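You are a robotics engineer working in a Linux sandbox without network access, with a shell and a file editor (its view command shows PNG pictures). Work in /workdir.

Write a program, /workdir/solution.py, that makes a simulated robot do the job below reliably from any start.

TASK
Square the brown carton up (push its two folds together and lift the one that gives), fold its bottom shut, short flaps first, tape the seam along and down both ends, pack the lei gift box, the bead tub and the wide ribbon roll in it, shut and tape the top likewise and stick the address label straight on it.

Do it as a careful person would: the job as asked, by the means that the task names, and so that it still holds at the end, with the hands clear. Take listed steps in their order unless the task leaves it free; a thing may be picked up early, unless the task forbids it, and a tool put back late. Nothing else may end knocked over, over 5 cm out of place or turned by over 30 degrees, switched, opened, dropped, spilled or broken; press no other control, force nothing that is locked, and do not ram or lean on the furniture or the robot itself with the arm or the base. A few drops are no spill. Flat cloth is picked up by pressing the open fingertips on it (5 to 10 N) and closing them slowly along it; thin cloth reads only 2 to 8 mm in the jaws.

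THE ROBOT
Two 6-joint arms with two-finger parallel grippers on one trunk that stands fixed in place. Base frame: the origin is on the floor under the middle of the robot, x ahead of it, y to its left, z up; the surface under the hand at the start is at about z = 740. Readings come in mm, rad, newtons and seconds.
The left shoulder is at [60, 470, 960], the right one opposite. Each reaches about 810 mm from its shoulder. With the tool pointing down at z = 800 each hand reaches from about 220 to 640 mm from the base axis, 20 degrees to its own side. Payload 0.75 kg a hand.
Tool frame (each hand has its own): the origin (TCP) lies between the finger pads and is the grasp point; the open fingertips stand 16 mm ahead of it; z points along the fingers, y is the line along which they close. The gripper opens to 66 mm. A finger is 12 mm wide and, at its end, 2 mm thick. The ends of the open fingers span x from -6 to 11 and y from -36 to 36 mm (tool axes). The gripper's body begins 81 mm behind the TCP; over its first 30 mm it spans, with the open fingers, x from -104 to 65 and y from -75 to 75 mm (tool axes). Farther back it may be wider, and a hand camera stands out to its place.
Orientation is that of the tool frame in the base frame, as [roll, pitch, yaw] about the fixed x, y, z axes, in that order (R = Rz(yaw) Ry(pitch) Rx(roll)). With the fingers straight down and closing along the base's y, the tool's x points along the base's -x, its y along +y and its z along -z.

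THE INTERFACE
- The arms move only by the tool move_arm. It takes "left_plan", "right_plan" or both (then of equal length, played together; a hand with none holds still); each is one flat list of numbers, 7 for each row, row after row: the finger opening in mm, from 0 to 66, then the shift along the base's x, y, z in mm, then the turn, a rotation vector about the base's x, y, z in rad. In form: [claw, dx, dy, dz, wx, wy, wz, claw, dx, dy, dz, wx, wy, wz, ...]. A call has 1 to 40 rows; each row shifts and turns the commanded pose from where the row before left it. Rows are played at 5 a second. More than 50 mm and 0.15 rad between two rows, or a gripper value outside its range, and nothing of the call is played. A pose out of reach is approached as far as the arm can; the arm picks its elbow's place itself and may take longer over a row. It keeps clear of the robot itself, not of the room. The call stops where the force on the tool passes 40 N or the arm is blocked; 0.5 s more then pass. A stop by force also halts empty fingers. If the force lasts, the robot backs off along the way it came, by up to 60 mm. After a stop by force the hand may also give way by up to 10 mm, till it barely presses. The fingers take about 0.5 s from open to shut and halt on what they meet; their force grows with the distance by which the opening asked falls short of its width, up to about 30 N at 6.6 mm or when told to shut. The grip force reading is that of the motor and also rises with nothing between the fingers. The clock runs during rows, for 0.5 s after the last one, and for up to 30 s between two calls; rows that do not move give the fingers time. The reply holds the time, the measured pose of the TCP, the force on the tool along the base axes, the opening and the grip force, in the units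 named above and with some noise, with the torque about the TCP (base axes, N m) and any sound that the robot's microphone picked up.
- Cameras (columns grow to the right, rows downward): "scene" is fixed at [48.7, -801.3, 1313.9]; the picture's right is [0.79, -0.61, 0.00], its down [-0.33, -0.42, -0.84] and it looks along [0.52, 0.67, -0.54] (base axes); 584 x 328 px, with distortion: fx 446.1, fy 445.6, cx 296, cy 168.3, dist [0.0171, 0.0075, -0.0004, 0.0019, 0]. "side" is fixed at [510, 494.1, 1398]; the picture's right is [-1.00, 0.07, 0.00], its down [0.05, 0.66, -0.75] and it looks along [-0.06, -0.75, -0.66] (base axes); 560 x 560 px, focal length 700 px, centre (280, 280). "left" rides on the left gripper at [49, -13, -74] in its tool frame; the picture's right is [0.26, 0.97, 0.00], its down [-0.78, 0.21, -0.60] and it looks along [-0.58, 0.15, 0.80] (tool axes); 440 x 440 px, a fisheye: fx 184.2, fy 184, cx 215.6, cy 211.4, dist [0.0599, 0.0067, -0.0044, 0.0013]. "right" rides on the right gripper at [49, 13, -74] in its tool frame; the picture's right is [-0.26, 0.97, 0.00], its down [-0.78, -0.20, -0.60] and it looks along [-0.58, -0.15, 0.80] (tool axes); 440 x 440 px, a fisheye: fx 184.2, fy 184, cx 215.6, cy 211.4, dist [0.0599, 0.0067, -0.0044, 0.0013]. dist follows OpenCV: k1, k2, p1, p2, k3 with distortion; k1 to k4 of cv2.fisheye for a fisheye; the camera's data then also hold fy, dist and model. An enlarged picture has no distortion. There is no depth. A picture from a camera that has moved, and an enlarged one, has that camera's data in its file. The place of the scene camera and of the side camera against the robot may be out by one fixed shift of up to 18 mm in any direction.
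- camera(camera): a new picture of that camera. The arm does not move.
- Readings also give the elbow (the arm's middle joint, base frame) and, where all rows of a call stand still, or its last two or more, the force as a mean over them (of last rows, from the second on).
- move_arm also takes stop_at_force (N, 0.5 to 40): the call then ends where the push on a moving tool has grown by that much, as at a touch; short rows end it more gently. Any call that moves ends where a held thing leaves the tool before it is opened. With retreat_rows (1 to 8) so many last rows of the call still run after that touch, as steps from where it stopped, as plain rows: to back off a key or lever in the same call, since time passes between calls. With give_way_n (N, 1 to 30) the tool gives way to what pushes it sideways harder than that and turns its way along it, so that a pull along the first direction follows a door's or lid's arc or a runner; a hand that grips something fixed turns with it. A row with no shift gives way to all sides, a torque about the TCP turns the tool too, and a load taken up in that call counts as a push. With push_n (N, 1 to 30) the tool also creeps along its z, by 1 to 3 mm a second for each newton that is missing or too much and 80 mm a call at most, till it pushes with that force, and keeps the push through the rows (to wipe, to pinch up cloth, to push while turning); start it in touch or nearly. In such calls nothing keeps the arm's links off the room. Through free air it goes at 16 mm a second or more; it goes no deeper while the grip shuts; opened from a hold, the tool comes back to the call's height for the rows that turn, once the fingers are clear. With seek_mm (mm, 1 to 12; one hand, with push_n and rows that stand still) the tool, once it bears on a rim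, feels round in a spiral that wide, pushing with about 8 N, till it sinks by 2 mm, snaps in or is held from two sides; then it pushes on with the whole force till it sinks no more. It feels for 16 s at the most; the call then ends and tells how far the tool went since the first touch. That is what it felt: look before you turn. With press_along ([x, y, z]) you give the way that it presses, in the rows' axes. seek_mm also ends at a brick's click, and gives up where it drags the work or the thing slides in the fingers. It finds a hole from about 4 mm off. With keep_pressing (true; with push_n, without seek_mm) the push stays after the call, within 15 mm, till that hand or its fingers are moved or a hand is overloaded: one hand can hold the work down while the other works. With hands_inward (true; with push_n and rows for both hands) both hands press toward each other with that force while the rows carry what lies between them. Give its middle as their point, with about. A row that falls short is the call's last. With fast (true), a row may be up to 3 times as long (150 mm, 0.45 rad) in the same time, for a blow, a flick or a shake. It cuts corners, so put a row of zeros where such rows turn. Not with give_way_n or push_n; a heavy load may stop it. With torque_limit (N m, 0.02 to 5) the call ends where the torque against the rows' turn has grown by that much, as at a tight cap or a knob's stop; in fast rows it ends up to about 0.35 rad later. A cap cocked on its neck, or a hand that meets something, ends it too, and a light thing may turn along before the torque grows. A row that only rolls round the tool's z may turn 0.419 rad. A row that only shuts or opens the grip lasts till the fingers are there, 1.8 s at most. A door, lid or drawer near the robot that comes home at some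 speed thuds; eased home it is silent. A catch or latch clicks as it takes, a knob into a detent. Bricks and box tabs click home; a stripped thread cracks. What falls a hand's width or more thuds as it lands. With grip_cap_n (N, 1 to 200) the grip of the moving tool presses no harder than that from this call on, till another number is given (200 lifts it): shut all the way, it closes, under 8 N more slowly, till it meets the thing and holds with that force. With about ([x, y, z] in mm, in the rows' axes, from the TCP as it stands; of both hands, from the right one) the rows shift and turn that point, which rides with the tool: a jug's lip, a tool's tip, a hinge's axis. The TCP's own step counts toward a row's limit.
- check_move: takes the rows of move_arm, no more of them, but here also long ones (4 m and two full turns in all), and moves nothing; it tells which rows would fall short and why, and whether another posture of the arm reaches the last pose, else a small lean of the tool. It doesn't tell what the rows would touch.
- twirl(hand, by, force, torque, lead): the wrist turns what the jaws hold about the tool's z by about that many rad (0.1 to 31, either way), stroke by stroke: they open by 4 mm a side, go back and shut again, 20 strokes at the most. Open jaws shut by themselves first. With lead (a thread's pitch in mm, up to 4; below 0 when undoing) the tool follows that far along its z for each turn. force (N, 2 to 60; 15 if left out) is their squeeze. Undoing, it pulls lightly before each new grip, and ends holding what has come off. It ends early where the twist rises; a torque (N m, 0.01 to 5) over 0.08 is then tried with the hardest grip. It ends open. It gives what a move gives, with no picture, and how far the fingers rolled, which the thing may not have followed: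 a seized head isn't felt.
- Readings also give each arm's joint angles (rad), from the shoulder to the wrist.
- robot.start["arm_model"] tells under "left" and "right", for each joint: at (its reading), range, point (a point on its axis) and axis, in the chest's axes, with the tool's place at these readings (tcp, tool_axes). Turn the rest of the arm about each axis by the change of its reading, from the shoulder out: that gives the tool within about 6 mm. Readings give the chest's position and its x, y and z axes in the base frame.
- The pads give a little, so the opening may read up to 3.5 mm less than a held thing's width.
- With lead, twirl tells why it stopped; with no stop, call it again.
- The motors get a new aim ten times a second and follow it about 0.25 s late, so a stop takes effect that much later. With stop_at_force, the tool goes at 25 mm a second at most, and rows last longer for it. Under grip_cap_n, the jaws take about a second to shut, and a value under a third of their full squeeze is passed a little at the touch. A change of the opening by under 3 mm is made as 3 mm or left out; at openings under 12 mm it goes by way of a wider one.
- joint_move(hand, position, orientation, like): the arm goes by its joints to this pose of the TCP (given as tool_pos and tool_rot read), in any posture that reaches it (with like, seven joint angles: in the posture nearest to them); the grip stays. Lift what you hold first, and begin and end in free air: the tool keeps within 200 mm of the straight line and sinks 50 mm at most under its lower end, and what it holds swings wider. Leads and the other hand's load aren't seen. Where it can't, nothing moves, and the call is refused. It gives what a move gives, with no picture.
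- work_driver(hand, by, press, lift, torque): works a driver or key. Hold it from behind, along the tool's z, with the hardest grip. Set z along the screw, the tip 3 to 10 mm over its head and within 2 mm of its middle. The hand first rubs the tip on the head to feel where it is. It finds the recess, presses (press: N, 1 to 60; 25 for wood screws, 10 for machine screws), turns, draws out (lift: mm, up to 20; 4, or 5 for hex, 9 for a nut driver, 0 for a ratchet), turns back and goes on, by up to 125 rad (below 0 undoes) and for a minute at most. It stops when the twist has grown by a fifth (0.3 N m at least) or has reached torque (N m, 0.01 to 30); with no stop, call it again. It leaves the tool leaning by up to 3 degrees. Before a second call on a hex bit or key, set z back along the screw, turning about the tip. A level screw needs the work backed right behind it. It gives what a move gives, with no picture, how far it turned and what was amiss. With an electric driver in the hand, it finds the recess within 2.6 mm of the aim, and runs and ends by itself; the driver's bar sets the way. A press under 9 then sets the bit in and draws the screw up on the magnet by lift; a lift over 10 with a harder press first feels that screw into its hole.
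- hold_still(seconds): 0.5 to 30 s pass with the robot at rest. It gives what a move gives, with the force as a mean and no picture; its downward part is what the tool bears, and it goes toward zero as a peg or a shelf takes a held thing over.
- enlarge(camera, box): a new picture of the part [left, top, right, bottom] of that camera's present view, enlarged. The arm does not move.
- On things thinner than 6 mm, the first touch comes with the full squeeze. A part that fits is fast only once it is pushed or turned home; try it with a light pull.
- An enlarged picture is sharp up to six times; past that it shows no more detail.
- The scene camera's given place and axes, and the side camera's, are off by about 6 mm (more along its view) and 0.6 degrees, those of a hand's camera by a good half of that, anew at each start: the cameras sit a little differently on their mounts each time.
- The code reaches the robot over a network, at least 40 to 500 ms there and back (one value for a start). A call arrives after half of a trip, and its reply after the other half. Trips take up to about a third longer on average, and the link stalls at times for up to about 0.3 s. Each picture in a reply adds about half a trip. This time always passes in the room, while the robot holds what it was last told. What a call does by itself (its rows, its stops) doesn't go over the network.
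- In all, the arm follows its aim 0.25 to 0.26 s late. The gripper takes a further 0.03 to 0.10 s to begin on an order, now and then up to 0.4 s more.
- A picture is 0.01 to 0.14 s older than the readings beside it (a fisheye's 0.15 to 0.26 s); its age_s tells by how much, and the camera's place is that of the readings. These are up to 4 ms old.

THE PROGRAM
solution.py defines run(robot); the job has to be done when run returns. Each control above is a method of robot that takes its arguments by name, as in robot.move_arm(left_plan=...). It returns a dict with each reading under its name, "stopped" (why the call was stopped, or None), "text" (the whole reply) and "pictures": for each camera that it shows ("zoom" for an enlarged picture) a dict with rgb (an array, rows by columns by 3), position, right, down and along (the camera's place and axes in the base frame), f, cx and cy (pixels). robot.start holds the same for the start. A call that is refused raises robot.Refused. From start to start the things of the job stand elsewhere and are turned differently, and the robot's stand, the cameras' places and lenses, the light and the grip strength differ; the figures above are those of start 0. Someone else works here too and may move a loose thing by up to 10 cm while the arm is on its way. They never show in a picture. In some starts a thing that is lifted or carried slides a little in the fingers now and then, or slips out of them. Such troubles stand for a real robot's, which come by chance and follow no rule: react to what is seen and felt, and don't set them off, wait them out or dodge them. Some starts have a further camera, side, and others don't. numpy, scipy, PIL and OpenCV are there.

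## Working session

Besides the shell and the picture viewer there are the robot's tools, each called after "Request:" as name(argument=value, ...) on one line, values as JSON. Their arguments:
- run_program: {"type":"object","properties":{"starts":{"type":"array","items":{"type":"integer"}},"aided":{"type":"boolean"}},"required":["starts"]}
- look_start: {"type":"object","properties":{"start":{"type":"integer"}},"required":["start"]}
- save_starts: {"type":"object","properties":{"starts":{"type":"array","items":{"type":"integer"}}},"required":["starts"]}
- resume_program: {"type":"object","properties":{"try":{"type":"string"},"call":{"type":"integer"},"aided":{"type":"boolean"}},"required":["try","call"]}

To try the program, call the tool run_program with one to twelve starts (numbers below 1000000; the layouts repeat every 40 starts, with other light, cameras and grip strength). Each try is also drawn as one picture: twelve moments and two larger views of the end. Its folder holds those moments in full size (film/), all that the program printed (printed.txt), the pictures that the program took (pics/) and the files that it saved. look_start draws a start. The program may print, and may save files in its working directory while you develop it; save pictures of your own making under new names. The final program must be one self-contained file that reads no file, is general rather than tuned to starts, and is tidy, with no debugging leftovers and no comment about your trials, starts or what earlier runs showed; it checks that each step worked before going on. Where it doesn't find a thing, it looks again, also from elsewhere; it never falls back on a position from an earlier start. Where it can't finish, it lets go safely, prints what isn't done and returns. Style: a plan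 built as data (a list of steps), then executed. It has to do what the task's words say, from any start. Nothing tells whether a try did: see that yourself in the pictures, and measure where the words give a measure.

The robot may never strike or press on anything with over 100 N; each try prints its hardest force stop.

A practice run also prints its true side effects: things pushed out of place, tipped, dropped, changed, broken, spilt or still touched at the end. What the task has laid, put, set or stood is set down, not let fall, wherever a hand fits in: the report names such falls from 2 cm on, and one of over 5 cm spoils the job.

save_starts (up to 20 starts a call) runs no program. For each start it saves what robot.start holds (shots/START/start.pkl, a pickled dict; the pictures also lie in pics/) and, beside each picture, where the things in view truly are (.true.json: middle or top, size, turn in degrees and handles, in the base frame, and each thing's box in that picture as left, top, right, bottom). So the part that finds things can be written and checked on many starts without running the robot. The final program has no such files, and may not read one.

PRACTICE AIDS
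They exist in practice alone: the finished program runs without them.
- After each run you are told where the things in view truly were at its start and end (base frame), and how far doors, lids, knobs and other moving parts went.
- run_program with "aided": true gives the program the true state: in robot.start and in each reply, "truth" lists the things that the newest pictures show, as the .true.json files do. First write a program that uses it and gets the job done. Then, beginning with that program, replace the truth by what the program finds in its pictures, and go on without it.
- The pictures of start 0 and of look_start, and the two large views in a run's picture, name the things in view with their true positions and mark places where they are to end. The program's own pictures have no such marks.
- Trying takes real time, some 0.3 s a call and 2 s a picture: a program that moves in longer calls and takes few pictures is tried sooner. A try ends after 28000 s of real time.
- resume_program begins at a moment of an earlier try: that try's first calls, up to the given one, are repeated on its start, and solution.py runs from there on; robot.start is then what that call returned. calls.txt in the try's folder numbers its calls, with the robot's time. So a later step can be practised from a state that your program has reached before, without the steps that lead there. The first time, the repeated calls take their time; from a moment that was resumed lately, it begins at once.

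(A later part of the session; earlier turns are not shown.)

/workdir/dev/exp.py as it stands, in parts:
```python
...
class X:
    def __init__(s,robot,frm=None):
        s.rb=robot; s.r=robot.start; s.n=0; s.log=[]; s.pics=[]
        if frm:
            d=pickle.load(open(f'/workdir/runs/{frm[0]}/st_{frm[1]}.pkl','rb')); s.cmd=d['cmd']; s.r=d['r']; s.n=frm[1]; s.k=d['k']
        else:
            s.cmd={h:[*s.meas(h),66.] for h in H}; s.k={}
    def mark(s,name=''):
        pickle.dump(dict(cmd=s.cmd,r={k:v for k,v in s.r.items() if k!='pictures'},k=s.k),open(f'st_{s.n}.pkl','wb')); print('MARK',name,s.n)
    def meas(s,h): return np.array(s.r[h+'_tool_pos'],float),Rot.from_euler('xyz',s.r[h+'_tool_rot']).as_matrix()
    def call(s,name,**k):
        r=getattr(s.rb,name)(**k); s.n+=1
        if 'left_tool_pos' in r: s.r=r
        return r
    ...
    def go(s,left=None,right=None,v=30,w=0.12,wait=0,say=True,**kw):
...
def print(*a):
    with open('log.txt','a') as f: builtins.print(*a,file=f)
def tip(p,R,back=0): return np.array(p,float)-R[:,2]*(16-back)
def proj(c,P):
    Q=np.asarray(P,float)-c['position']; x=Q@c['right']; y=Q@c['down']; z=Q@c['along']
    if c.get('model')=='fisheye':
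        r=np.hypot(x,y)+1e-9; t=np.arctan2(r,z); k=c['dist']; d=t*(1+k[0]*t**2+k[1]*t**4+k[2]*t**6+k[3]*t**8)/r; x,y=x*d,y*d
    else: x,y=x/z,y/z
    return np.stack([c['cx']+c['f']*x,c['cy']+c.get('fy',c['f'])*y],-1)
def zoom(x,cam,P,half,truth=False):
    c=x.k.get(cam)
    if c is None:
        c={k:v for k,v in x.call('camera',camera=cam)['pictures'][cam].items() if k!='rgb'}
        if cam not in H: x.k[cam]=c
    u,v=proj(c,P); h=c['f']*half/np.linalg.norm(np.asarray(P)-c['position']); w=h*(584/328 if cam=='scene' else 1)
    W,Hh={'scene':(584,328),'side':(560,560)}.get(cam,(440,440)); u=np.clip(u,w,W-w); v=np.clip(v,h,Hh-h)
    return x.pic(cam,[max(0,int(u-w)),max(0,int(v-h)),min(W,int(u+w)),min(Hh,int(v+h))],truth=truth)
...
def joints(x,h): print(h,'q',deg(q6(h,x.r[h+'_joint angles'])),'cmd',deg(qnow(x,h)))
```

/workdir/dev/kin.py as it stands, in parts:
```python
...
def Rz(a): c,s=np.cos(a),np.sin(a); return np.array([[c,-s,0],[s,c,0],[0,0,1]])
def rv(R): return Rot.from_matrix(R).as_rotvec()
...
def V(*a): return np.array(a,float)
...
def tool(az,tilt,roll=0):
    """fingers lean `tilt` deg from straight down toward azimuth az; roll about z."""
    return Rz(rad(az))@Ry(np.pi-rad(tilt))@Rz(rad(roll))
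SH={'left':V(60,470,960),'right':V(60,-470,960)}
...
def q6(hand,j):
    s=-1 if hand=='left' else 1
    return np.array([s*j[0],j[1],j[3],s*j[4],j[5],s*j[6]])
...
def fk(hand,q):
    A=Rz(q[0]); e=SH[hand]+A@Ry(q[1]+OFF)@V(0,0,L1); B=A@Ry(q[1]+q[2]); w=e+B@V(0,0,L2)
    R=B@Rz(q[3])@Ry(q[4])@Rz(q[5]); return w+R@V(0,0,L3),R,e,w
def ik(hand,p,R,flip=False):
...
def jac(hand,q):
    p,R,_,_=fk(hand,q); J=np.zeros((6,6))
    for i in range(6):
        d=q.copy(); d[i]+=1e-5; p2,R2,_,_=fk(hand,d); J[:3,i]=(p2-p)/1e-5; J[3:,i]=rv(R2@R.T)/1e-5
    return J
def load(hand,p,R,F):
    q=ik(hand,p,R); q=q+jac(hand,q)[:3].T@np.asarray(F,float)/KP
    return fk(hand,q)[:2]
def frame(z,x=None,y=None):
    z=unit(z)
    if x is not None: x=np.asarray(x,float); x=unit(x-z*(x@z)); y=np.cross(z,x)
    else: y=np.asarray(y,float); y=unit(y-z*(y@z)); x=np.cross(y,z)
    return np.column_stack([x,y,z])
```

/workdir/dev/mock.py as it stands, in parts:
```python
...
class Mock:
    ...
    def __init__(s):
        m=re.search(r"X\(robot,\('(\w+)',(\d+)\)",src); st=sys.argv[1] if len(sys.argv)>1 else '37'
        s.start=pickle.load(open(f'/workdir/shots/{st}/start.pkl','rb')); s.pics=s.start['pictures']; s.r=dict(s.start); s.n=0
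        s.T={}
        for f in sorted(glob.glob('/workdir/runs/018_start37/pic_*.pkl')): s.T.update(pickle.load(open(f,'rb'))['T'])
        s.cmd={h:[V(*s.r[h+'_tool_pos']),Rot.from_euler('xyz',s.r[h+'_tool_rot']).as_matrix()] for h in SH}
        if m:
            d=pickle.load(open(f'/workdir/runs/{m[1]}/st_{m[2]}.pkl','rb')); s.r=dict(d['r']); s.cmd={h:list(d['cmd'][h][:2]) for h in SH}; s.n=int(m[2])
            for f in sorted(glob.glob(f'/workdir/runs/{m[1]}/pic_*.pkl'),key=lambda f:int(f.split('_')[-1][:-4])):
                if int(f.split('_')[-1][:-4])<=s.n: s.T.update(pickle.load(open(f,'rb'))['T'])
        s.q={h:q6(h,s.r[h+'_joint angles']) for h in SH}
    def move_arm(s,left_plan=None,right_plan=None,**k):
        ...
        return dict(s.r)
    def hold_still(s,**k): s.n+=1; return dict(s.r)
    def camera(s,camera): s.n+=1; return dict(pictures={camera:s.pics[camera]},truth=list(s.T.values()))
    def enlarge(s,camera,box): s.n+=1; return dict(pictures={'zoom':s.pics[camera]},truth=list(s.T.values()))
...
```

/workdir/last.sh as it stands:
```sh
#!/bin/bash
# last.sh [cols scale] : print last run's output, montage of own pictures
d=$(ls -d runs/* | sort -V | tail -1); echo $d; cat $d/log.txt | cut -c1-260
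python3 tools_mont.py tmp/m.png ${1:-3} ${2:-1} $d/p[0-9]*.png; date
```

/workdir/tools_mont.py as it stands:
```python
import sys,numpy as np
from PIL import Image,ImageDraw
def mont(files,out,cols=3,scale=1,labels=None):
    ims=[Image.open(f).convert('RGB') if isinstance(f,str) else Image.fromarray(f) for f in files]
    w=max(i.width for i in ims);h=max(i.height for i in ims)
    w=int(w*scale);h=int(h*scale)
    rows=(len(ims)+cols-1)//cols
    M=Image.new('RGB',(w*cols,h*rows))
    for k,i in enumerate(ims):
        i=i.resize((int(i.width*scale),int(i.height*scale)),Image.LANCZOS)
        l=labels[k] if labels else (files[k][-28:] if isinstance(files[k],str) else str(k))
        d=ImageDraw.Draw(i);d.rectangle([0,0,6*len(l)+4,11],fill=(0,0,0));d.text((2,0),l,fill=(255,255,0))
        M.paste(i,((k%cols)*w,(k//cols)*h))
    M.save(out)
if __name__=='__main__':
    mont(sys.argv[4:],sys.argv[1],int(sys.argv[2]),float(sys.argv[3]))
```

```bash
cd /workdir && python3 - <<'EOF'
import sys,pickle; sys.path.insert(0,'dev')
from kin import *
np.set_printoptions(precision=0,suppress=True,linewidth=200)
for st,h in ((37,'left'),(37,'right'),(13,'left')):
    D=pickle.load(open(f'runs/027_start{st}/id.pkl','rb'))
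    print(st,h); prev=None; E=[];S=[]
    for tag,Q,r in D:
        qm=ik(h,V(*r[h+'_tool_pos']),Rot.from_euler('xyz',r[h+'_tool_rot']).as_matrix())
        e=(qm-Q[h])*1000
        tau=jac(h,qm).T@np.r_[V(*r[h+'_force'])/1000,r[h+'_torque']]
        if tag=='step':
            E.append(e); S.append(np.sign(Q[h]-prev))
            if st==37 and h=='left' and len(E)<5 and Q[h][1]>0.3: print('    ',S[-1],e,tau*100)
        if tag=='dither':
            E=np.array(E);S=np.array(S); m=E.mean(0); d=-(E*S).mean(0)
            print(' sag',m,'dead',d,'res',(E-m+d*S).std(0),'dith',e-m,'enc',(q6(h,r[h+'_joint angles'])-qm)*1000); E=[];S=[]
        prev=Q[h]
EOF
```

```text
37 left
 sag [  8. -10.   2. -17.  10.  18.] dead [ 6. 14.  3. 11.  4.  2.] res [2. 2. 3. 4. 2. 8.] dith [ 1.  2.  1.  5. -0. -1.] enc [ 1. -1. -0.  0.  1.  2.]
     [-1.  1. -1. -1.  1.  1.] [ 3. -9. 14. -5. -1. -1.] [-17.  -3.  86.   2.  59.   1.]
     [ 1. -1.  1.  1. -1. -1.] [  1.  15.   2. -15.   5.  15.] [  38.   22. -119.   18.  -86.   -2.]
     [-1.  0.  0.  0.  1.  1.] [  7.  13.   4. -16.   4.  13.] [  4.  -2. -16.  -1. -16.  -2.]
     [ 1.  1. -1. -1. -1. -1.] [  3. -14.  23.  -6.   1.  13.] [ 28.  47. 128.  21.  79.   1.]
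 sag [  4.   1.  11. -10.   2.  10.] dead [ 2. 10.  9.  1.  1.  4.] res [1. 7. 4. 4. 2. 5.] dith [ 1. -1.  1. -3.  3. -1.] enc [ 1. -1. -1. -1.  1.  1.]
     [ 1. -1. -1.  1. -1. -1.] [  4.  27.  16. -17.   0.  14.] [ 18. 118.  40.  -4. -11.  -2.]
     [-1.  1.  1. -1.  1.  1.] [ 6. -8.  6. -9. -6.  4.] [ 54. -85. -53.  17. -13.  -3.]
     [ 0. -1.  0.  0. -1. -1.] [  5.  24.  12. -10.   5.  10.] [-40.  97.  15. -11. -22.   2.]
     [ 1.  1. -1.  1.  1.  1.] [  5.  -9.  20. -19.  -6.   6.] [  6.   0. 101.  -8.  86.  -3.]
 sag [  5.   8.  14. -14.  -1.   8.] dead [-1. 17.  7.  7.  4.  4.] res [1. 1. 2. 2. 2. 2.] dith [ 1. -2.  5.  3. -3.  3.] enc [-1.  1. -2.  0.  1. -1.]
     [ 1. -1.  1. -1. -1.  1.] [  4.  28.  12. -16.  -1.  14.] [ -4.  42. -91.   3. -72.   4.]
     [-1.  1. -1.  1.  1. -1.] [  4.  -9.  28. -20. -15.  23.] [ -8. -15.  77.  -7.  61.  -2.]
     [ 0. -1.  0. -1. -1.  1.] [  4.  30.  22. -22.   0.  26.] [-18. 142.  62.   2.  13.   2.]
     [ 1.  1.  1.  1.  1. -1.] [  5. -14.  22. -28. -20.  27.] [ -3. -81. -52.  -1. -20.  -3.]
 sag [  4.   9.  21. -22.  -9.  23.] dead [-1. 20. -2.  2.  8.  2.] res [1. 2. 7. 4. 2. 5.] dith [-0. -0.  2.  0.  4.  2.] enc [ 1. -0. -2. -2.  2.  1.]
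 sag [  7.   6.   4. -15.   4.  11.] dead [0. 7. 5. 8. 7. 2.] res [1. 7. 2. 2. 1. 3.] dith [-3. -2. -2.  4. -0.  1.] enc [ 1.  1. -1.  1.  1.  1.]
37 right
 sag [-10. -11.  -0.  19.  17. -19.] dead [-1.  9.  3. -1.  7.  4.] res [3. 3. 2. 6. 4. 3.] dith [-1. -0. -0.  2. -0.  1.] enc [-1. -0.  0.  1.  1. -3.]
 sag [ -8.  -3.   9.  21.   7. -13.] dead [ 2. 12.  9. 11.  8. -0.] res [1. 6. 3. 4. 2. 6.] dith [-2. -3.  1. -1.  2.  2.] enc [ 0.  1. -4. -1.  3. -1.]
 sag [ -6.   4.  15.  21.   0. -13.] dead [ 2. 20.  7. -2. 11.  1.] res [1. 0. 7. 6. 2. 2.] dith [-0.  1. -3.  1.  3. -1.] enc [-1. -0. -1.  1.  1. -2.]
 sag [ -5.   9.  12.  37.   2. -30.] dead [ 1. 19. -0. 10.  4.  9.] res [1. 2. 5. 3. 3. 1.] dith [-5.  2.  3.  6. -2. -5.] enc [ 1. -1. -1. -2.  2.  2.]
 sag [ -8.   9.  -7.  21.  10. -16.] dead [ 1.  7.  5. -0.  5.  7.] res [1. 8. 5. 6. 1. 5.] dith [-2.  2. -1.  2.  0.  2.] enc [-0. -0. -0.  0. -0. -1.]
13 left
 sag [ 11. -12.  -3. -23.  21.  24.] dead [ 6. 13.  6. 13.  8.  5.] res [2. 2. 3. 4. 5. 9.] dith [ 2.  0.  5.  3. -4.  1.] enc [-1.  1. -1.  1.  2.  2.]
 sag [  8.  -6.   9. -18.  10.  17.] dead [ 1. 11. 10.  1.  3.  6.] res [1. 5. 2. 6. 2. 4.] dith [-0.  3.  2. -3.  3.  1.] enc [ 0.  0.  0. -0.  0.  1.]
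 sag [  6.   2.  10. -21.   3.  14.] dead [-2. 15.  2.  9. -1.  2.] res [1. 4. 3. 4. 5. 3.] dith [ 2.  0.  2.  6.  5. -3.] enc [-1.  0.  0. -1. -0.  1.]
 sag [  7.   3.  19. -35.   1.  35.] dead [-2. 22.  1. -1. 13. -3.] res [ 2.  2. 11.  1.  3.  4.] dith [ 1.  5. -0. -0. -1.  0.] enc [-0. -0.  1.  0.  0.  0.]
 sag [  8.   6.  -5. -21.  16.  14.] dead [-0.  7.  2. 11.  8. -3.] res [1. 6. 4. 4. 3. 4.] dith [ 2. -1.  4.  3. -1. -0.] enc [ 0.  0. -1.  1.  1.  0.]
```

```bash
cd /workdir
sed -i 's/    def hold_still(s,\*\*k)/    def check_move(s,**k): s.n+=1; return dict(text="ok")\n    def hold_still(s,**k)/' dev/mock.py
cat > solution.py <<'EOF'
import sys,re; sys.path.insert(0,'/workdir/dev')
from exp import *
def run(robot):
    x=X(robot,('009_start37',15))
    def probe(h,w,R,d):
        c=x.cmd[h]; p=V(*w)+R[:,2]*200
        t=x.call('check_move',**{h+'_plan':[66,*(p-c[0]),*rv(R@c[1].T)]+[66,*d,0,0,0]*28})['text']
        m=re.search(r'\(row (\d+): ([^;]*)',t)
        return (f"{(V(*w)+V(*d)*(int(m[1])-1))[np.argmax(np.abs(d))]:.0f}{'' if 'body' in m[2] else '*'+m[2][-12:]}" if m else '-')
    for z in (850,880,920,980,1060):
        print('L z',z,[(y,probe('left',(260,y,z),tool(-30,45),(-10,0,0))) for y in (250,150,50,0,-50,-80)])
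    for z in (850,900,980):
        print('R z',z,[(y,probe('right',(280,y,z),tool(20,45),(-10,0,0))) for y in (-450,-350,-250,-150,-50)])
    RL=tool(-60,30,0); RR=tool(25,35,0)
    def look(): zoom(x,'side',V(400,-200,780),200,True); x.mark()
    x.go(left=(tip(V(420,-100,830),RL),RL,50),right=(tip(V(305,-255,900),RR),RR,0))
    x.go(left=(tip(V(420,-100,752),RL),),right=(tip(V(305,-255,738),RR),),v=12)
    x.go(left=load('left',x.meas('left')[0]-V(0,0,5),RL,(0,0,-15)),v=5)
    c=x.cmd['right'][0]
    x.go(right=(c+V(32,6,0),),v=3); look()
    x.go(right=(c+V(36,6,35),),v=3); look()
    x.go(right=(c+V(58,6,66),),v=3); look()
    x.go(right=(c+V(85,6,75),),v=3); look()
    x.go(right=(c+V(0,6,60),),v=5); look()
EOF
python3 dev/mock.py
```

```text
mock ok
```

Request:
resume_program(try="009_start37", call=15, aided=true)

```text
start 37: the program crashed; ended at 49 s after 51 calls; force stops 2, the hardest at 50 N; side effects: order carton left is still touched; picture: runs/028_start37/film.png
truly, at the start (base frame, mm): brown carton middle [450.0, -117.0, 742.0], turned -90.0 degrees; lei gift box middle [335.0, 249.0, 763.0], turned 91.0 degrees; brown carton inside top [406.0, -117.0, 818.0], turned -90.0 degrees; bead tub middle [410.0, 205.0, 767.0], turned 89.0 degrees; wide ribbon roll middle [411.0, 287.0, 764.0], turned 79.0 degrees; address label middle [535.0, 173.0, 815.0], turned -70.0 degrees; brown carton left bottom flap middle [365.0, -82.0, 748.0], turned to 0.0 degrees (shut 90.0, open 0.0); brown carton front bottom flap middle [361.0, -117.0, 742.0], turned to 0.0 degrees (shut 90.0, open 0.0); brown carton left wall middle [450.0, -81.0, 748.0], turned to 2.0 degrees (shut 90.0, open 0.0); order tray middle [375.0, 248.0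, 746.0], turned 89.0 degrees; brown carton back bottom flap middle [362.0, -267.0, 751.0], turned to 0.0 degrees (shut 90.0, open 0.0); brown carton left top flap middle [535.0, -81.0, 748.0], turned to 0.0 degrees (shut 90.0, open 0.0); label feeder middle [559.0, 182.0, 777.0], turned -70.0 degrees; brown carton front top flap middle [539.0, -116.0, 742.0], turned to 0.0 degrees (shut 90.0, open 0.0); brown carton back wall middle [451.0, -266.0, 751.0], turned to 178.0 degrees (shut 90.0, open 0.0); brown carton right bottom flap middle [366.0, -302.0, 744.0], turned to -0.0 degrees (shut 90.0, open 0.0)
truly, at the end (base frame, mm): brown carton middle [450.0, -116.0, 742.0], turned -90.0 degrees; lei gift box middle [335.0, 249.0, 763.0], turned 91.0 degrees; brown carton inside top [405.0, -116.0, 818.0], turned -90.0 degrees; bead tub middle [410.0, 205.0, 767.0], turned 89.0 degrees; wide ribbon roll middle [411.0, 287.0, 764.0], turned 79.0 degrees; address label middle [535.0, 173.0, 815.0], turned -70.0 degrees; brown carton left wall middle [450.0, -81.0, 748.0], turned to 2.0 degrees (shut 90.0, open 0.0); brown carton left bottom flap middle [365.0, -82.0, 748.0], turned to 0.0 degrees (shut 90.0, open 0.0); brown carton front bottom flap middle [361.0, -117.0, 742.0], turned to 0.0 degrees (shut 90.0, open 0.0); brown carton back bottom flap middle [362.0, -267.0, 751.0], turned to 0.0 degrees (shut 90.0, open 0.0); brown carton right bottom flap middle [366.0, -302.0, 744.0], turned to -0.0 degrees (shut 90.0, open 0.0); brown carton left top flap middle [535.0, -80.0, 748.0], turned to 0.0 degrees (shut 90.0, open 0.0); brown carton front top flap middle [539.0, -116.0, 742.0], turned to 0.0 degrees (shut 90.0, open 0.0); brown carton back wall middle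 [451.0, -266.0, 751.0], turned to 178.0 degrees (shut 90.0, open 0.0); brown carton right wall middle [451.0, -301.0, 744.0], turned to 2.0 degrees (shut 90.0, open 0.0); brown carton back top flap middle [540.0, -265.0, 751.0], turned to 0.0 degrees (shut 90.0, open 0.0)
truly, parts that move: brown carton left bottom flap turns from 90 (shut) to 0 (open) degrees: 0 at the start, 0 to 0 on the way, 0 at the end; brown carton front bottom flap turns from 90 (shut) to 0 (open) degrees: 0 at the start, 0 to 0 on the way, 0 at the end; brown carton left wall turns from 90 (shut) to 0 (open) degrees: 2 at the start, 2 to 2 on the way, 2 at the end; brown carton back bottom flap turns from 90 (shut) to 0 (open) degrees: 0 at the start, 0 to 0 on the way, 0 at the end; brown carton left top flap turns from 90 (shut) to 0 (open) degrees: 0 at the start, 0 to 0 on the way, 0 at the end; brown carton front top flap turns from 90 (shut) to 0 (open) degrees: 0 at the start, 0 to 0 on the way, 0 at the end; brown carton back wall turns from 90 (shut) to 0 (open) degrees: 178 at the start, 178 to 178 on the way, 178 at the end; brown carton right bottom flap turns from 90 (shut) to 0 (open) degrees: -0 at the start, -0 to -0 on the way, -0 at the end
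Traceback (most recent call last):
  File "solution.py", line 20, in run
    x.go(right=(c+V(32,6,0),),v=3); look()
    ~~~~^^^^^^^^^^^^^^^^^^^^^^^^^^
  File "/workdir/dev/exp.py", line 47, in go
    if getattr(s,'stops',0)>1: s.pic('side',truth=True); s.pic('scene'); raise RuntimeError('stops')
                                                                         ^^^^^^^^^^^^^^^^^^^^^^^^^^^
RuntimeError: stops
```

```bash
cd /workdir && ./last.sh 5 0.5
```

```text
runs/028_start37
L z 850 [(250, '200*he shoulder)'), (150, '180'), (50, '190'), (0, '190'), (-50, '190'), (-80, '260*he shoulder)')]
L z 880 [(250, '170'), (150, '170'), (50, '180'), (0, '180'), (-50, '180'), (-80, '260*he shoulder)')]
L z 920 [(250, '150'), (150, '150'), (50, '150'), (0, '150'), (-50, '150'), (-80, '150')]
L z 980 [(250, '70'), (150, '70'), (50, '70'), (0, '70'), (-50, '70'), (-80, '70')]
L z 1060 [(250, '-'), (150, '-'), (50, '-'), (0, '-'), (-50, '-'), (-80, '-')]
R z 850 [(-450, '280*he shoulder)'), (-350, '280*he shoulder)'), (-250, '280*this posture'), (-150, '180'), (-50, '190')]
R z 900 [(-450, '250*he shoulder)'), (-350, '280*he shoulder)'), (-250, '280*this posture'), (-150, '150'), (-50, '140')]
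R z 980 [(-450, '130'), (-350, '280*this posture'), (-250, '50'), (-150, '50'), (-50, '50')]
61 t39 l p[415.4 -87.5 841.5] e[-0.6  5.6 -2.4] er[ 0.   0.7 -0.2] F[-3.4  4.7 -0.4] w50.0 g0.1
61 t39 r p[ 294.5 -264.   916.7] e[-2.2 -5.1  3.6] er[0.5 0.3 0.3] F[-1.8 -2.3 -0.4] w0.0 g17.9
STOPPED stopped in row 14 (right hand): the force on the tool passed its limit at 44 N (the readings are from after th
62 t43 l p[414.5 -89.1 764.9] e[0. 0. 0.] er[0. 0. 0.] F[ 1.6 -1.5 -0.1] w50.0 g0.1
62 t43 r p[ 292.9 -262.4  761.2] e[0. 0. 0.] er[0. 0. 0.] F[-2.8 -0.4  5.7] w0.0 g0.3
63 t46 l p[413.8 -87.1 763.2] e[ 11.9 -17.3  40.2] er[-4.  -3.9 -1.4] F[ 4.5 -7.2 15.8] w49.8 g0.1
STOPPED stopped in row 6 (right hand): the force on the tool passed its limit at 50 N (the readings are from after the
65 TRUTH Bb=0 Bf=0 Bl=0 Tb=0 Tf=0 Tl=0 Tr=0 wb=178 wl=2 wr=2 ('carton', [450.0, -116.0, 742.0], -90.0, 0)
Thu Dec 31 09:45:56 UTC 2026
```

View /workdir/tmp/m.png

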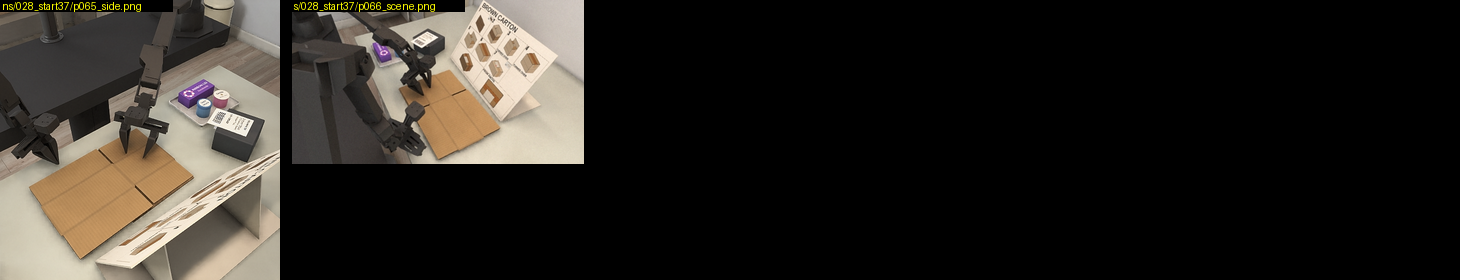

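```bash
cd /workdir
python3 - <<'EOF'
import sys,pickle; sys.path.insert(0,'dev')
from kin import *
np.set_printoptions(precision=1,suppress=True,linewidth=200)
for st,h in ((37,'left'),(37,'right'),(13,'left'),(13,'right')):
    D=pickle.load(open(f'runs/027_start{st}/id.pkl','rb'))
    print(st,h)
    for tag,Q,r in D:
        p,R=fk(h,Q[h])[:2]; A=Rz(-Q[h][0])
        e=A@(V(*r[h+'_tool_pos'])-p); er=A@deg(rv(Rot.from_euler('xyz',r[h+'_tool_rot']).as_matrix()@R.T))
        if tag=='dither' or (st==37 and h=='left' and tag=='step'and Q[h][1]>.55): print('  ',tag,'r%.0f'%np.hypot(*(p-SH[h])[:2]),e,er,A@r[h+'_force'])
EOF
```

```text
37 left
   dither r330 [-2.7  0.9  1.8] [-0.6  0.3 -0.1] [ 1.  -0.3  0. ]
   dither r450 [-4.8 -0.6 -3.3] [-0.7  1.   0. ] [ 0.5  1.3 -0.8]
   step r587 [ -4.7  -0.5 -22. ] [-0.7  2.6 -0.4] [ 1.6  0.3 -2. ]
   step r531 [0.3 1.3 2.9] [-0.5 -0.5  0.3] [0.1 0.9 1.4]
   step r568 [ -5.3   1.  -17.7] [-0.5  2.3 -0.2] [ 2.  -0.7 -1.8]
   step r553 [-3.6 -0.9 -1.6] [-1.   0.3  0.2] [-4.6 -0.1  0.5]
   dither r560 [-4.4  1.2 -9.4] [-0.5  1.2 -0.2] [-0.3  1.  -0.3]
   step r685 [ -3.7   1.1 -23.6] [-0.4  2.2 -0.1] [ 6.4 -0.1 -1.1]
   step r674 [-3.5  0.  -3.6] [-0.3  0.3 -0.6] [-4.8 -0.2  0.7]
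   step r701 [ -4.6   0.2 -30.4] [-0.1  2.9 -0.6] [ 1.8 -0.3 -2. ]
   step r654 [-1.1 -0.5  2.1] [-0.7 -0.6 -0.7] [ 0.  -0.1  1.1]
   dither r680 [ -5.    0.2 -14.6] [-0.3  1.5 -0.6] [-2.7  0.  -1.3]
   dither r500 [-0.9  0.1 -3.4] [-0.4  0.6 -0.4] [ 0.4 -0.9 -0.3]
37 right
   dither r330 [-2.6  0.2  3.9] [ 1.1  0.3 -0.2] [ 1.5 -0.3 -0.1]
   dither r450 [-4.5 -0.4  0.2] [ 1.1  0.7 -0.3] [-1.4 -0.5 -0.6]
   dither r560 [-4.1  0.6 -6.9] [1.1 1.2 0.2] [-1.3  0.   0.1]
   dither r680 [ -4.1  -1.6 -14. ] [1.1 1.5 0.4] [ 4.6 -0.4 -0.3]
   dither r500 [ 0.4 -0.6 -3.6] [1.1 0.8 0.2] [2.6 0.  1. ]
13 left
   dither r330 [-3.5  0.6  3.5] [-1.   0.4 -0.1] [ 1.2 -0.3 -0.5]
   dither r450 [-5.8 -0.4 -2. ] [-1.1  1.2 -0.1] [-0.9 -0.2 -0.5]
   dither r560 [-5.   1.9 -5.4] [-0.8  1.3  0.1] [ 1.9 -1.1 -0.6]
   dither r680 [ -4.7   1.2 -13.4] [-0.7  1.5 -0.6] [ 2.1  0.1 -1.1]
   dither r500 [-2.1  1.3 -3.3] [-0.8  1.1 -0.2] [-0.2 -0.3 -0.4]
13 right
   dither r330 [-2.9  1.4  0.6] [ 0.7  0.3 -0. ] [ 0.5 -0.3 -0.6]
   dither r450 [-3.3  1.5 -2.4] [0.7 0.6 0.2] [ 1.   0.4 -0.3]
   dither r560 [ -4.2   1.8 -10.7] [0.7 1.3 0.2] [-0.7  1.  -0.8]
   dither r680 [ -2.7   1.  -12.1] [0.5 1.1 0.4] [-2.3 -0.4 -0.5]
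   dither r500 [ 1.8  1.2 -5.3] [0.7 0.5 0.3] [3.4 0.2 1.9]
```

```bash
cd /workdir && python3 - <<'EOF'
import sys,pickle; sys.path.insert(0,'dev')
from kin import *
np.set_printoptions(precision=1,suppress=True,linewidth=200)
for s in (37,13,1,2,3):
    r=pickle.load(open(f'shots/{s}/start.pkl','rb')); print(s,*[(r[h+'_tool_pos'],r[h+'_tool_rot']) for h in SH])
def grav(h,q):
    def U(q):
        p,R,e,w=fk(h,q); return 9.81e-3*(0.8*(SH[h][2]*.3+e[2]*.7)+0.74*(e[2]*.4+w[2]*.6)+0.95*(p[2]-120*R[2,2]-10*R[2,0]))
    return np.array([(U(q+1e-4*np.eye(6)[i])-U(q))/1e-4 for i in range(6)])
for st,h in ((37,'left'),(37,'right'),(13,'left'),(13,'right')):
    D=pickle.load(open(f'runs/027_start{st}/id.pkl','rb')); A=[];B=[];prev=None
    for tag,Q,r in D:
        q=Q[h]
        if tag in('step','dither'):
            qm=ik(h,V(*r[h+'_tool_pos']),Rot.from_euler('xyz',r[h+'_tool_rot']).as_matrix()); s=np.sign(q-prev) if tag=='step' else np.zeros(6)
            Ji=np.linalg.inv(jac(h,q)); R=fk(h,q)[1]; g=grav(h,q)
            if tag=='step' and (np.abs(q-prev)<1e-6).any(): s=np.where(np.abs(q-prev)<1e-6,last,s)
            last=s
            A.append(np.hstack([Ji[:,:3]*1000,Ji[:,3:]@R,-np.diag(s),-np.diag(g)[:,[1,2,4]],-np.diag(s*abs(g))[:,[1]]])); B.append((qm-q)*1000)
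        prev=q
    A=np.vstack(A);B=np.hstack(B); c=np.linalg.lstsq(A,B,rcond=None)[0]
    print(st,h,'off',c[:6],'dead',c[6:12],'g',c[12:],'res',(B-A@c).reshape(-1,6).std(0),g)
EOF
```

```text
37 ([368.6, 195.7, 1034.2], [3.133, -0.012, 3.141]) ([343.1, -80.2, 1007.3], [-3.128, -0.009, -3.136])
13 ([347.7, 55.8, 1013.7], [3.128, -0.01, 3.136]) ([392.1, -241.4, 998.9], [-3.133, -0.011, -3.138])
1 ([326.5, 133.1, 1015.0], [3.131, -0.013, 3.138]) ([262.8, -119.7, 1075.1], [-3.128, -0.009, -3.138])
2 ([396.7, 126.4, 969.0], [3.128, -0.012, 3.138]) ([326.3, -133.8, 1041.6], [-3.129, -0.01, -3.138])
3 ([313.1, 164.2, 1057.6], [3.13, -0.01, 3.138]) ([333.1, -112.9, 980.2], [-3.13, -0.012, -3.138])
37 left off [ -0.4   0.5   7.2  11.1 -11.4   0.9] dead [1.3 5.4 5.1 4.8 4.4 4.5] g [ 2.4  2.  -3.   1.2] res [2.  2.2 3.1 3.1 2.2 3.4] [ 0.  -7.4 -4.4  0.  -0.3 -0. ]
37 right off [  1.    0.1  10.1 -17.9 -17.7   1.6] dead [1.1 1.2 5.9 4.6 5.2 5. ] g [ 2.5  2.6 10.3  1.7] res [1.6 1.8 3.4 3.3 3.3 2.4] [ 0.  -7.4 -4.4  0.  -0.3 -0. ]
13 left off [ -1.1   0.8   9.6  17.4 -10.4   0.2] dead [0.7 3.  4.9 4.6 4.7 3.1] g [2.5 1.4 3.5 1.3] res [1.6 2.6 4.5 2.9 3.5 3.5] [ 0.  -7.4 -4.4  0.  -0.3 -0. ]
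13 right off [  1.    0.6   6.4 -11.4 -13.8  -1.2] dead [0.3 2.7 6.6 4.3 5.4 3.6] g [ 2.1  2.7 -3.4  1.5] res [2.1 1.8 3.5 3.1 3.5 3.5] [ 0.  -7.4 -4.4  0.  -0.3 -0. ]
```

```bash
cd /workdir && mkdir -p src && cat > src/a_geom.py <<'EOF'
import numpy as np
from scipy.spatial.transform import Rotation

# ---------------------------------------------------------------- geometry

UP = np.array([0.0, 0.0, 1.0])


def vec(*values):
    return np.array(values, float)


def unit(v):
    v = np.asarray(v, float)
    return v / np.linalg.norm(v)


def rot(rotvec):
    return Rotation.from_rotvec(rotvec).as_matrix()


def rotvec(matrix):
    return Rotation.from_matrix(matrix).as_rotvec()


def rot_x(degrees):
    c, s = np.cos(np.radians(degrees)), np.sin(np.radians(degrees))
    return np.array([[1, 0, 0], [0, c, -s], [0, s, c]])


def rot_y(degrees):
    c, s = np.cos(np.radians(degrees)), np.sin(np.radians(degrees))
    return np.array([[c, 0, s], [0, 1, 0], [-s, 0, c]])


def rot_z(degrees):
    c, s = np.cos(np.radians(degrees)), np.sin(np.radians(degrees))
    return np.array([[c, -s, 0], [s, c, 0], [0, 0, 1]])


def lean(heading, tilt, roll=0):
    """Tool axes for fingers that lean from straight down toward a heading (degrees)."""
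    return rot_z(heading) @ rot_y(180 - tilt) @ rot_z(roll)


def wrap(degrees, period=360):
    return (degrees + period / 2) % period - period / 2


class Frame:
    """A rigid pose; calling it maps its own coordinates into the outer frame."""

    def __init__(self, p=(0, 0, 0), R=None):
        self.p = np.array(p, float)
        self.R = np.eye(3) if R is None else np.array(R, float)

    def __call__(self, *point):
        return self.p + np.asarray(point[0] if len(point) == 1 else point, float) @ self.R.T

    def __matmul__(self, other):
        return Frame(self(other.p), self.R @ other.R)

    def inverse(self):
        return Frame(-self.p @ self.R, self.R.T)

    def shifted(self, shift):
        return Frame(self.p + shift, self.R)

    def toward(self, other, part):
        turn = rot(part * rotvec(other.R @ self.R.T))
        return Frame(self.p + part * (other.p - self.p), turn @ self.R)

    @property
    def yaw(self):
        return np.degrees(np.arctan2(self.R[1, 0], self.R[0, 0]))
EOF
cat > src/b_arm.py <<'EOF'
from a_geom import *
from dataclasses import dataclass, field, replace

# ---------------------------------------------------------------- the arms

HANDS = ("left", "right")
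SHOULDER = {"left": vec(60, 470, 960), "right": vec(60, -470, 960)}
UPPER_ARM, FOREARM, HAND, CRANK = 305.85, 300.0, 199.7, 0.196
JOINT_RANGE = np.array([[-3.054, 3.054], [-1.815, 1.2217], [0.035, 3.107],
                        [-3.054, 3.054], [-1.8326, 2.199], [-3.054, 3.054]])
STIFFNESS = vec(65, 265, 227, 78, 37, 10.4) * 1e3   # N mm per rad
SAG = vec(0, 2.4, 2.2, 8, 16, 0) * 1e-6             # rad per N mm of the arm's own weight
FRICTION = vec(1, 3, 5.6, 4.6, 5, 4) * 1e-3         # rad that a moving joint trails by
LOAD_FRICTION = vec(0, 1.45, 0, 0, 0, 0) * 1e-6     # more of it, per N mm of weight


class Trouble(Exception):
    """A step did not come out as it should."""


def chain(hand, q):
    """The tool's pose, and each joint's place and axis."""
    d = np.degrees(q)
    waist = rot_z(d[0])
    elbow = SHOULDER[hand] + (waist @ rot_y(d[1] + np.degrees(CRANK)))[:, 2] * UPPER_ARM
    forearm = waist @ rot_y(d[1] + d[2]) @ rot_z(d[3])
    wrist = elbow + forearm[:, 2] * FOREARM
    R = forearm @ rot_y(d[4]) @ rot_z(d[5])
    places = np.array([SHOULDER[hand], SHOULDER[hand], elbow, wrist, wrist, wrist])
    axes = np.array([UP, waist[:, 1], waist[:, 1], forearm[:, 2], forearm[:, 1], R[:, 2]])
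    return Frame(wrist + R[:, 2] * HAND, R), places, axes


def postures(hand, pose):
    """The joint angles (two wrist flips) that give a tool pose; none if it is too far."""
    w = pose.p - pose.R[:, 2] * HAND - SHOULDER[hand]
    d = np.linalg.norm(w)
    if d > UPPER_ARM + FOREARM - 0.01:
        return []
    rise = np.arccos(np.clip((UPPER_ARM ** 2 + d * d - FOREARM ** 2) / (2 * UPPER_ARM * d), -1, 1))
    bend = np.arccos((d * d - UPPER_ARM ** 2 - FOREARM ** 2) / (2 * UPPER_ARM * FOREARM))
    q = [np.arctan2(w[1], w[0]), np.arctan2(np.hypot(w[0], w[1]), w[2]) - rise - CRANK, bend + CRANK]
    M = (rot_z(np.degrees(q[0])) @ rot_y(np.degrees(q[1] + q[2]))).T @ pose.R
    return [vec(*q, np.arctan2(s * M[1, 2], s * M[0, 2]), s * np.arccos(np.clip(M[2, 2], -1, 1)),
                np.arctan2(s * M[2, 1], -s * M[2, 0])) for s in (1, -1)]


def in_range(q, margin=0.0):
    return bool(np.all(q > JOINT_RANGE[:, 0] + margin) and np.all(q < JOINT_RANGE[:, 1] - margin))


def torques(places, axes, point, force, joints=6):
    """Joint torques (N mm) of a force at a point that the first so many joints carry."""
    torque = np.einsum("ij,ij->i", axes, np.cross(point - places, force))
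    torque[joints:] = 0
    return torque


def own_weight(tool, places, axes):
    shoulder, _, elbow, wrist = places[:4]
    return (torques(places, axes, 0.3 * shoulder + 0.7 * elbow, -7.85 * UP, 2)
            + torques(places, axes, 0.4 * elbow + 0.6 * wrist, -7.26 * UP, 3)
            + torques(places, axes, tool(-10, 0, -120), -9.32 * UP))


@dataclass
class Aim:
    """Where a tool is to be, how far open, and with what force it is to push there."""
    pose: Frame = None
    grip: float = None
    push: np.ndarray = field(default_factory=lambda: np.zeros(3))


class Arm:
    """Turns aims into rows, making up for the soft joints' sag and friction."""

    def __init__(self, hand, reading):
        self.hand = hand
        self.read(reading)
        self.restart(self.width)
        self.command = chain(hand, self.q - SAG * own_weight(*chain(hand, self.q)) * 0.6)[0]

    def read(self, reading):
        get = lambda name: reading[f"{self.hand}_{name}"]
        self.pose = Frame(get("tool_pos"), Rotation.from_euler("xyz", get("tool_rot")).as_matrix())
        self.force = np.array(reading.get(f"{self.hand}_mean force") or get("force"), float)
        self.width = get("width")
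        side = -1 if self.hand == "left" else 1
        self.joints = np.delete(get("joint angles"), 2) * vec(side, 1, 1, side, 1, side)

    def restart(self, grip):
        """Take the measured pose as the commanded one, as the robot does after a stop."""
        self.aim = Aim(self.pose, min(grip, 66))
        self.command = self.pose
        self.q = self.loaded = self.nearest(self.pose, self.joints)
        self.slack = np.zeros(6)
        self.trim = np.zeros(6)

    def nearest(self, pose, q):
        options = postures(self.hand, pose)
        if not options:
            raise Trouble(f"a place is out of the {self.hand} arm's reach")
        return min(options, key=lambda o: np.abs(o - q).sum())

    def row(self, aim):
        self.aim = aim
        self.q = self.nearest(aim.pose, self.q)
        tool, places, axes = chain(self.hand, self.q)
        weight = own_weight(tool, places, axes)
        loaded = self.q + self.trim + torques(places, axes, tool(0, 0, 12), aim.push) / STIFFNESS
        self.slack = np.clip(self.slack + (loaded - self.loaded) / 0.004, -1, 1)
        self.loaded = loaded
        friction = FRICTION + LOAD_FRICTION * np.abs(weight)
        command = chain(self.hand, loaded - SAG * weight + 0.9 * friction * self.slack)[0]
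        shift, turn = command.p - self.command.p, rotvec(command.R @ self.command.R.T)
        shift *= min(1, 49.5 / (np.linalg.norm(shift) + 1e-9))
        turn *= min(1, 0.149 / (np.linalg.norm(turn) + 1e-9))
        self.command = Frame(self.command.p + shift, rot(turn) @ self.command.R)
        return [float(v) for v in (aim.grip, *shift, *turn)]

    def swing(self, pose, grip=None, flip=None):
        """Aims that lead to a pose by the shortest way of the joints."""
        options = [q for i, q in enumerate(postures(self.hand, pose))
                   if in_range(q) and flip in (None, i)]
        if not options:
            raise Trouble(f"a place is out of the {self.hand} arm's reach")
        end = min(options, key=lambda q: np.abs(q - self.q).sum() + abs(q[3]) + abs(q[5]))
        count = int(np.abs(end - self.q).max() / 0.11) + 1
        return [Aim(chain(self.hand, q)[0], grip) for q in np.linspace(self.q, end, count + 1)[1:]]


class Arms:
    """Both arms, moved together through lists of aims."""

    def __init__(self, robot):
        self.robot = robot
        self.arm = {hand: Arm(hand, robot.start) for hand in HANDS}

    def __getitem__(self, hand):
        return self.arm[hand]

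    def move(self, speed=150, turn=35, wait=0, may_stop=False, **paths):
        """Play left= and right= aims leg by leg, at so many mm and degrees a second."""
        paths = {h: list(p) if isinstance(p, list) else [p] for h, p in paths.items() if p}
        rows = {hand: [] for hand in paths}
        for leg in range(max(map(len, paths.values()))):
            legs, count = {}, 1
            for hand, path in paths.items():
                old = self[hand].aim
                new = path[leg] if leg < len(path) else old
                new = Aim(new) if isinstance(new, Frame) else new
                new = Aim(new.pose or old.pose, old.grip if new.grip is None else new.grip,
                          np.array(new.push, float))
                angle = np.degrees(np.linalg.norm(rotvec(new.pose.R @ old.pose.R.T)))
                seconds = max(np.linalg.norm(new.pose.p - old.pose.p) / speed, angle / turn,
                              np.linalg.norm(new.push - old.push) / 20)
                legs[hand], count = (old, new), max(count, int(np.ceil(5 * seconds - 0.05)))
            for hand, (old, new) in legs.items():
                for part in np.arange(1, count + 1) / count:
                    push = old.push + part * (new.push - old.push)
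                    rows[hand].append(self[hand].row(Aim(old.pose.toward(new.pose, part), new.grip, push)))
        for hand in rows:
            rows[hand] += [self[hand].row(self[hand].aim) for _ in range(wait)]
        return self.play(rows, may_stop)

    def play(self, rows, may_stop):
        for first in range(0, max(map(len, rows.values())), 40):
            plans = {f"{hand}_plan": sum(r[first:first + 40], []) for hand, r in rows.items()}
            reply = self.robot.move_arm(**plans)
            for arm in self.arm.values():
                arm.read(reply)
            if reply["stopped"]:
                for arm in self.arm.values():
                    arm.restart(rows[arm.hand][first][0] if arm.hand in rows else arm.aim.grip)
                if not may_stop:
                    raise Trouble("a move was " + reply["stopped"])
                return False
        return True

    def settle(self, *hands, within=1.5, tries=2):
        """Trim the commands until the free-standing tools read as aimed."""
        for _ in range(tries):
            off = [h for h in hands if np.linalg.norm(self[h].pose.p - self[h].aim.pose.p) > within]
            if not off:
                return
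            for hand in off:
                arm = self[hand]
                arm.trim += 0.8 * np.clip(arm.q - arm.nearest(arm.pose, arm.q), -0.03, 0.03)
            self.move(**{hand: self[hand].aim for hand in off})
EOF
cat > dev/lab.py <<'EOF'
"""experiment harness around the real motion layer"""
import sys,pickle,builtins,warnings; sys.path.insert(0,'/workdir/src'); warnings.simplefilter('ignore')
from b_arm import *
from PIL import Image
np.set_printoptions(precision=1,suppress=True,linewidth=200)
V=vec
def print(*a):
    with open('log.txt','a') as f: builtins.print(*a,file=f)
class Spy:
    def __init__(s,robot,n=0): s.rb=robot; s.start=robot.start; s.n=n; s.Refused=robot.Refused; s.T={}; s.r=robot.start
    def __getattr__(s,name):
        if name.startswith('__'): raise AttributeError(name)
        def f(**k):
            r=getattr(s.rb,name)(**k); s.n+=1
            if 'truth' in r and r.get('pictures'): s.T={t['name']:t for t in r['truth']}
            if 'left_tool_pos' in r: s.r=r
            for key in r:
                if 'sound' in key: print(s.n,key,r[key])
            return r
        return f
def tipat(p,R,off=(0,0,16)): return Frame(np.asarray(p,float)-R@np.asarray(off,float),R)
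def proj(c,P):
    Q=np.asarray(P,float)-c['position']; x=Q@c['right']; y=Q@c['down']; z=Q@c['along']
    if c.get('model')=='fisheye':
        r=np.hypot(x,y)+1e-9; t=np.arctan2(r,z); k=c['dist']; d=t*(1+k[0]*t**2+k[1]*t**4+k[2]*t**6+k[3]*t**8)/r; x,y=x*d,y*d
    else: x,y=x/z,y/z
    return np.stack([c['cx']+c['f']*x,c['cy']+c.get('fy',c['f'])*y],-1)
def short(T):
    a=' '.join(sorted(''.join(w[0] for w in n.split()[2:][::-1]).replace('fb','B',1).replace('ft','T',1)+'=%d'%round(t['now']) for n,t in T.items() if 'now' in t and (abs(t['now'])>1.5) and 'back wall' not in n))
    return a+' '+' '.join(f"{n[-6:]}{[int(v) for v in T[n]['centre']]} y{T[n]['yaw']:.0f} t{T[n]['tilt']}" for n in ('brown carton',) if n in T)
class X(Arms):
    def __init__(s,robot,frm=None):
        s.k={}; s.quiet=False
        if frm:
            d=pickle.load(open(f'/workdir/runs/{frm[0]}/st_{frm[1]}.pkl','rb')); s.robot=Spy(robot,frm[1]); s.arm=d['arm']; s.k=d['k']; s.robot.r=d['r']; s.robot.T=d['T']
        else: Arms.__init__(s,Spy(robot))
        for c,p in robot.start.get('pictures',{}).items():
            if c in('side','scene'): s.k.setdefault(c,{k:v for k,v in p.items() if k!='rgb'})
    @property
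    def T(s): return s.robot.T
    def ang(s,n): return s.T.get('brown carton '+n,{}).get('now',np.nan)
    def play(s,rows,may_stop):
        try: return Arms.play(s,rows,may_stop)
        except Trouble as e: print('TROUBLE',str(e)[:110]); s.pic('side',truth=True); s.pic('scene'); raise
        finally:
            for h in rows:
                a=s[h]
                with open('track.pkl','ab') as f: pickle.dump((h,a.q,a.slack,a.trim,a.aim.push,a.pose.p,a.pose.R,a.force),f)
                if not s.quiet: print(f"{s.robot.n} t{s.robot.r['time']:.0f} {h[0]} tip{a.pose(0,0,16)} e{a.pose.p-a.aim.pose.p} F{a.force} w{a.width}")
    def mark(s):
        pickle.dump(dict(arm=s.arm,cmd={h:[a.command.p,a.command.R] for h,a in s.arm.items()},r={k:v for k,v in s.robot.r.items() if k!='pictures'},k=s.k,T=s.T),open(f'st_{s.robot.n}.pkl','wb'))
    def pic(s,cam,box=None,truth=False):
        r=s.robot.enlarge(camera=cam,box=box) if box else s.robot.camera(camera=cam)
        p=list(r['pictures'].values())[0]; n=s.robot.n
        pickle.dump(dict(cam=cam,pic={k:v for k,v in p.items() if k!='rgb'},T=s.T,r={k:v for k,v in s.robot.r.items() if k!='pictures'}),open(f'pic_{n}.pkl','wb'))
        Image.fromarray(p['rgb']).save(f'p{n:03d}_{cam}.png'); s.mark()
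        if truth: print(n,'TRUTH',short(s.T))
        return p
    def zoom(s,cam,P,half,truth=True):
        c=s.k.get(cam) or s.robot.camera(camera=cam)['pictures'][cam]
        u,v=proj(c,P); h=c['f']*half/np.linalg.norm(np.asarray(P)-c['position']); w=h*(584/328 if cam=='scene' else 1)
        W,H={'scene':(584,328),'side':(560,560)}.get(cam,(440,440)); u=np.clip(u,w,W-w); v=np.clip(v,h,H-h)
        return s.pic(cam,[max(0,int(u-w)),max(0,int(v-h)),min(W,int(u+w)),min(H,int(v+h))],truth=truth)
def guarded(f):
    def run(robot):
        try: f(robot)
        except Trouble as e:
            print('ENDED',str(e)[:100])
            if type(robot).__name__=='Mock': raise
    return run
EOF
sed -i "s#^sys.path.insert(0,'/workdir/dev')#sys.path[:0]=['/workdir/dev','/workdir/src']#" dev/mock.py
cat > solution.py <<'EOF'
import sys; sys.path.insert(0,'/workdir/dev')
from lab import *
@guarded
def run(robot):
    x=X(robot); D=lean(0,0); p=V(396,-483,765)
    x.move(right=Frame(p+V(0,0,160),D)); x.move(right=Aim(Frame(p+V(0,0,50),D),50)); x.move(right=Frame(p,D),speed=70); x.move(right=Aim(grip=0),wait=2)
    x.move(right=[Frame(p+V(0,0,80),D),Frame(p+V(0,-170,80),D),Frame(p+V(0,-170,1),D)],speed=80); x.move(right=[Aim(grip=50),Aim(),Aim(),Frame(p+V(0,-170,130),D)]); x.mark()
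    RL=lean(-60,30,0); RR=lean(40,22,0)
    def look(): x.zoom('side',V(400,-200,780),200)
    x.move(left=Aim(tipat((420,-100,830),RL),50),right=Aim(tipat((305,-255,900),RR),0))
    x.move(left=tipat((420,-100,757),RL),right=tipat((305,-255,752),RR),speed=80); x.settle('right'); x.mark()
    x.move(left=Aim(tipat((420,-100,752),RL),push=(0,0,-15)),right=tipat((308,-255,746),RR),speed=20)
    x.move(right=Aim(tipat((323,-255,746),RR),push=(5,1,0)),speed=15); look()
    x.move(right=Aim(tipat((328,-255,772),RR),push=(5,1,3)),speed=15); look()
    x.move(right=Aim(tipat((346,-255,801),RR),push=(5,1,1)),speed=15); look()
    x.move(right=Aim(tipat((375,-255,816),RR),push=(4,0,0)),speed=15); look()
    x.move(right=tipat((315,-255,800),RR),speed=30); look()
EOF
python3 dev/mock.py
```

```text
call 8 right {'jump'} [  42.   17.  143. -141.    3.  143.]
call 14 right {'jump'} [ 38.  12. 139. -35.   2.  34.]
mock ok
```

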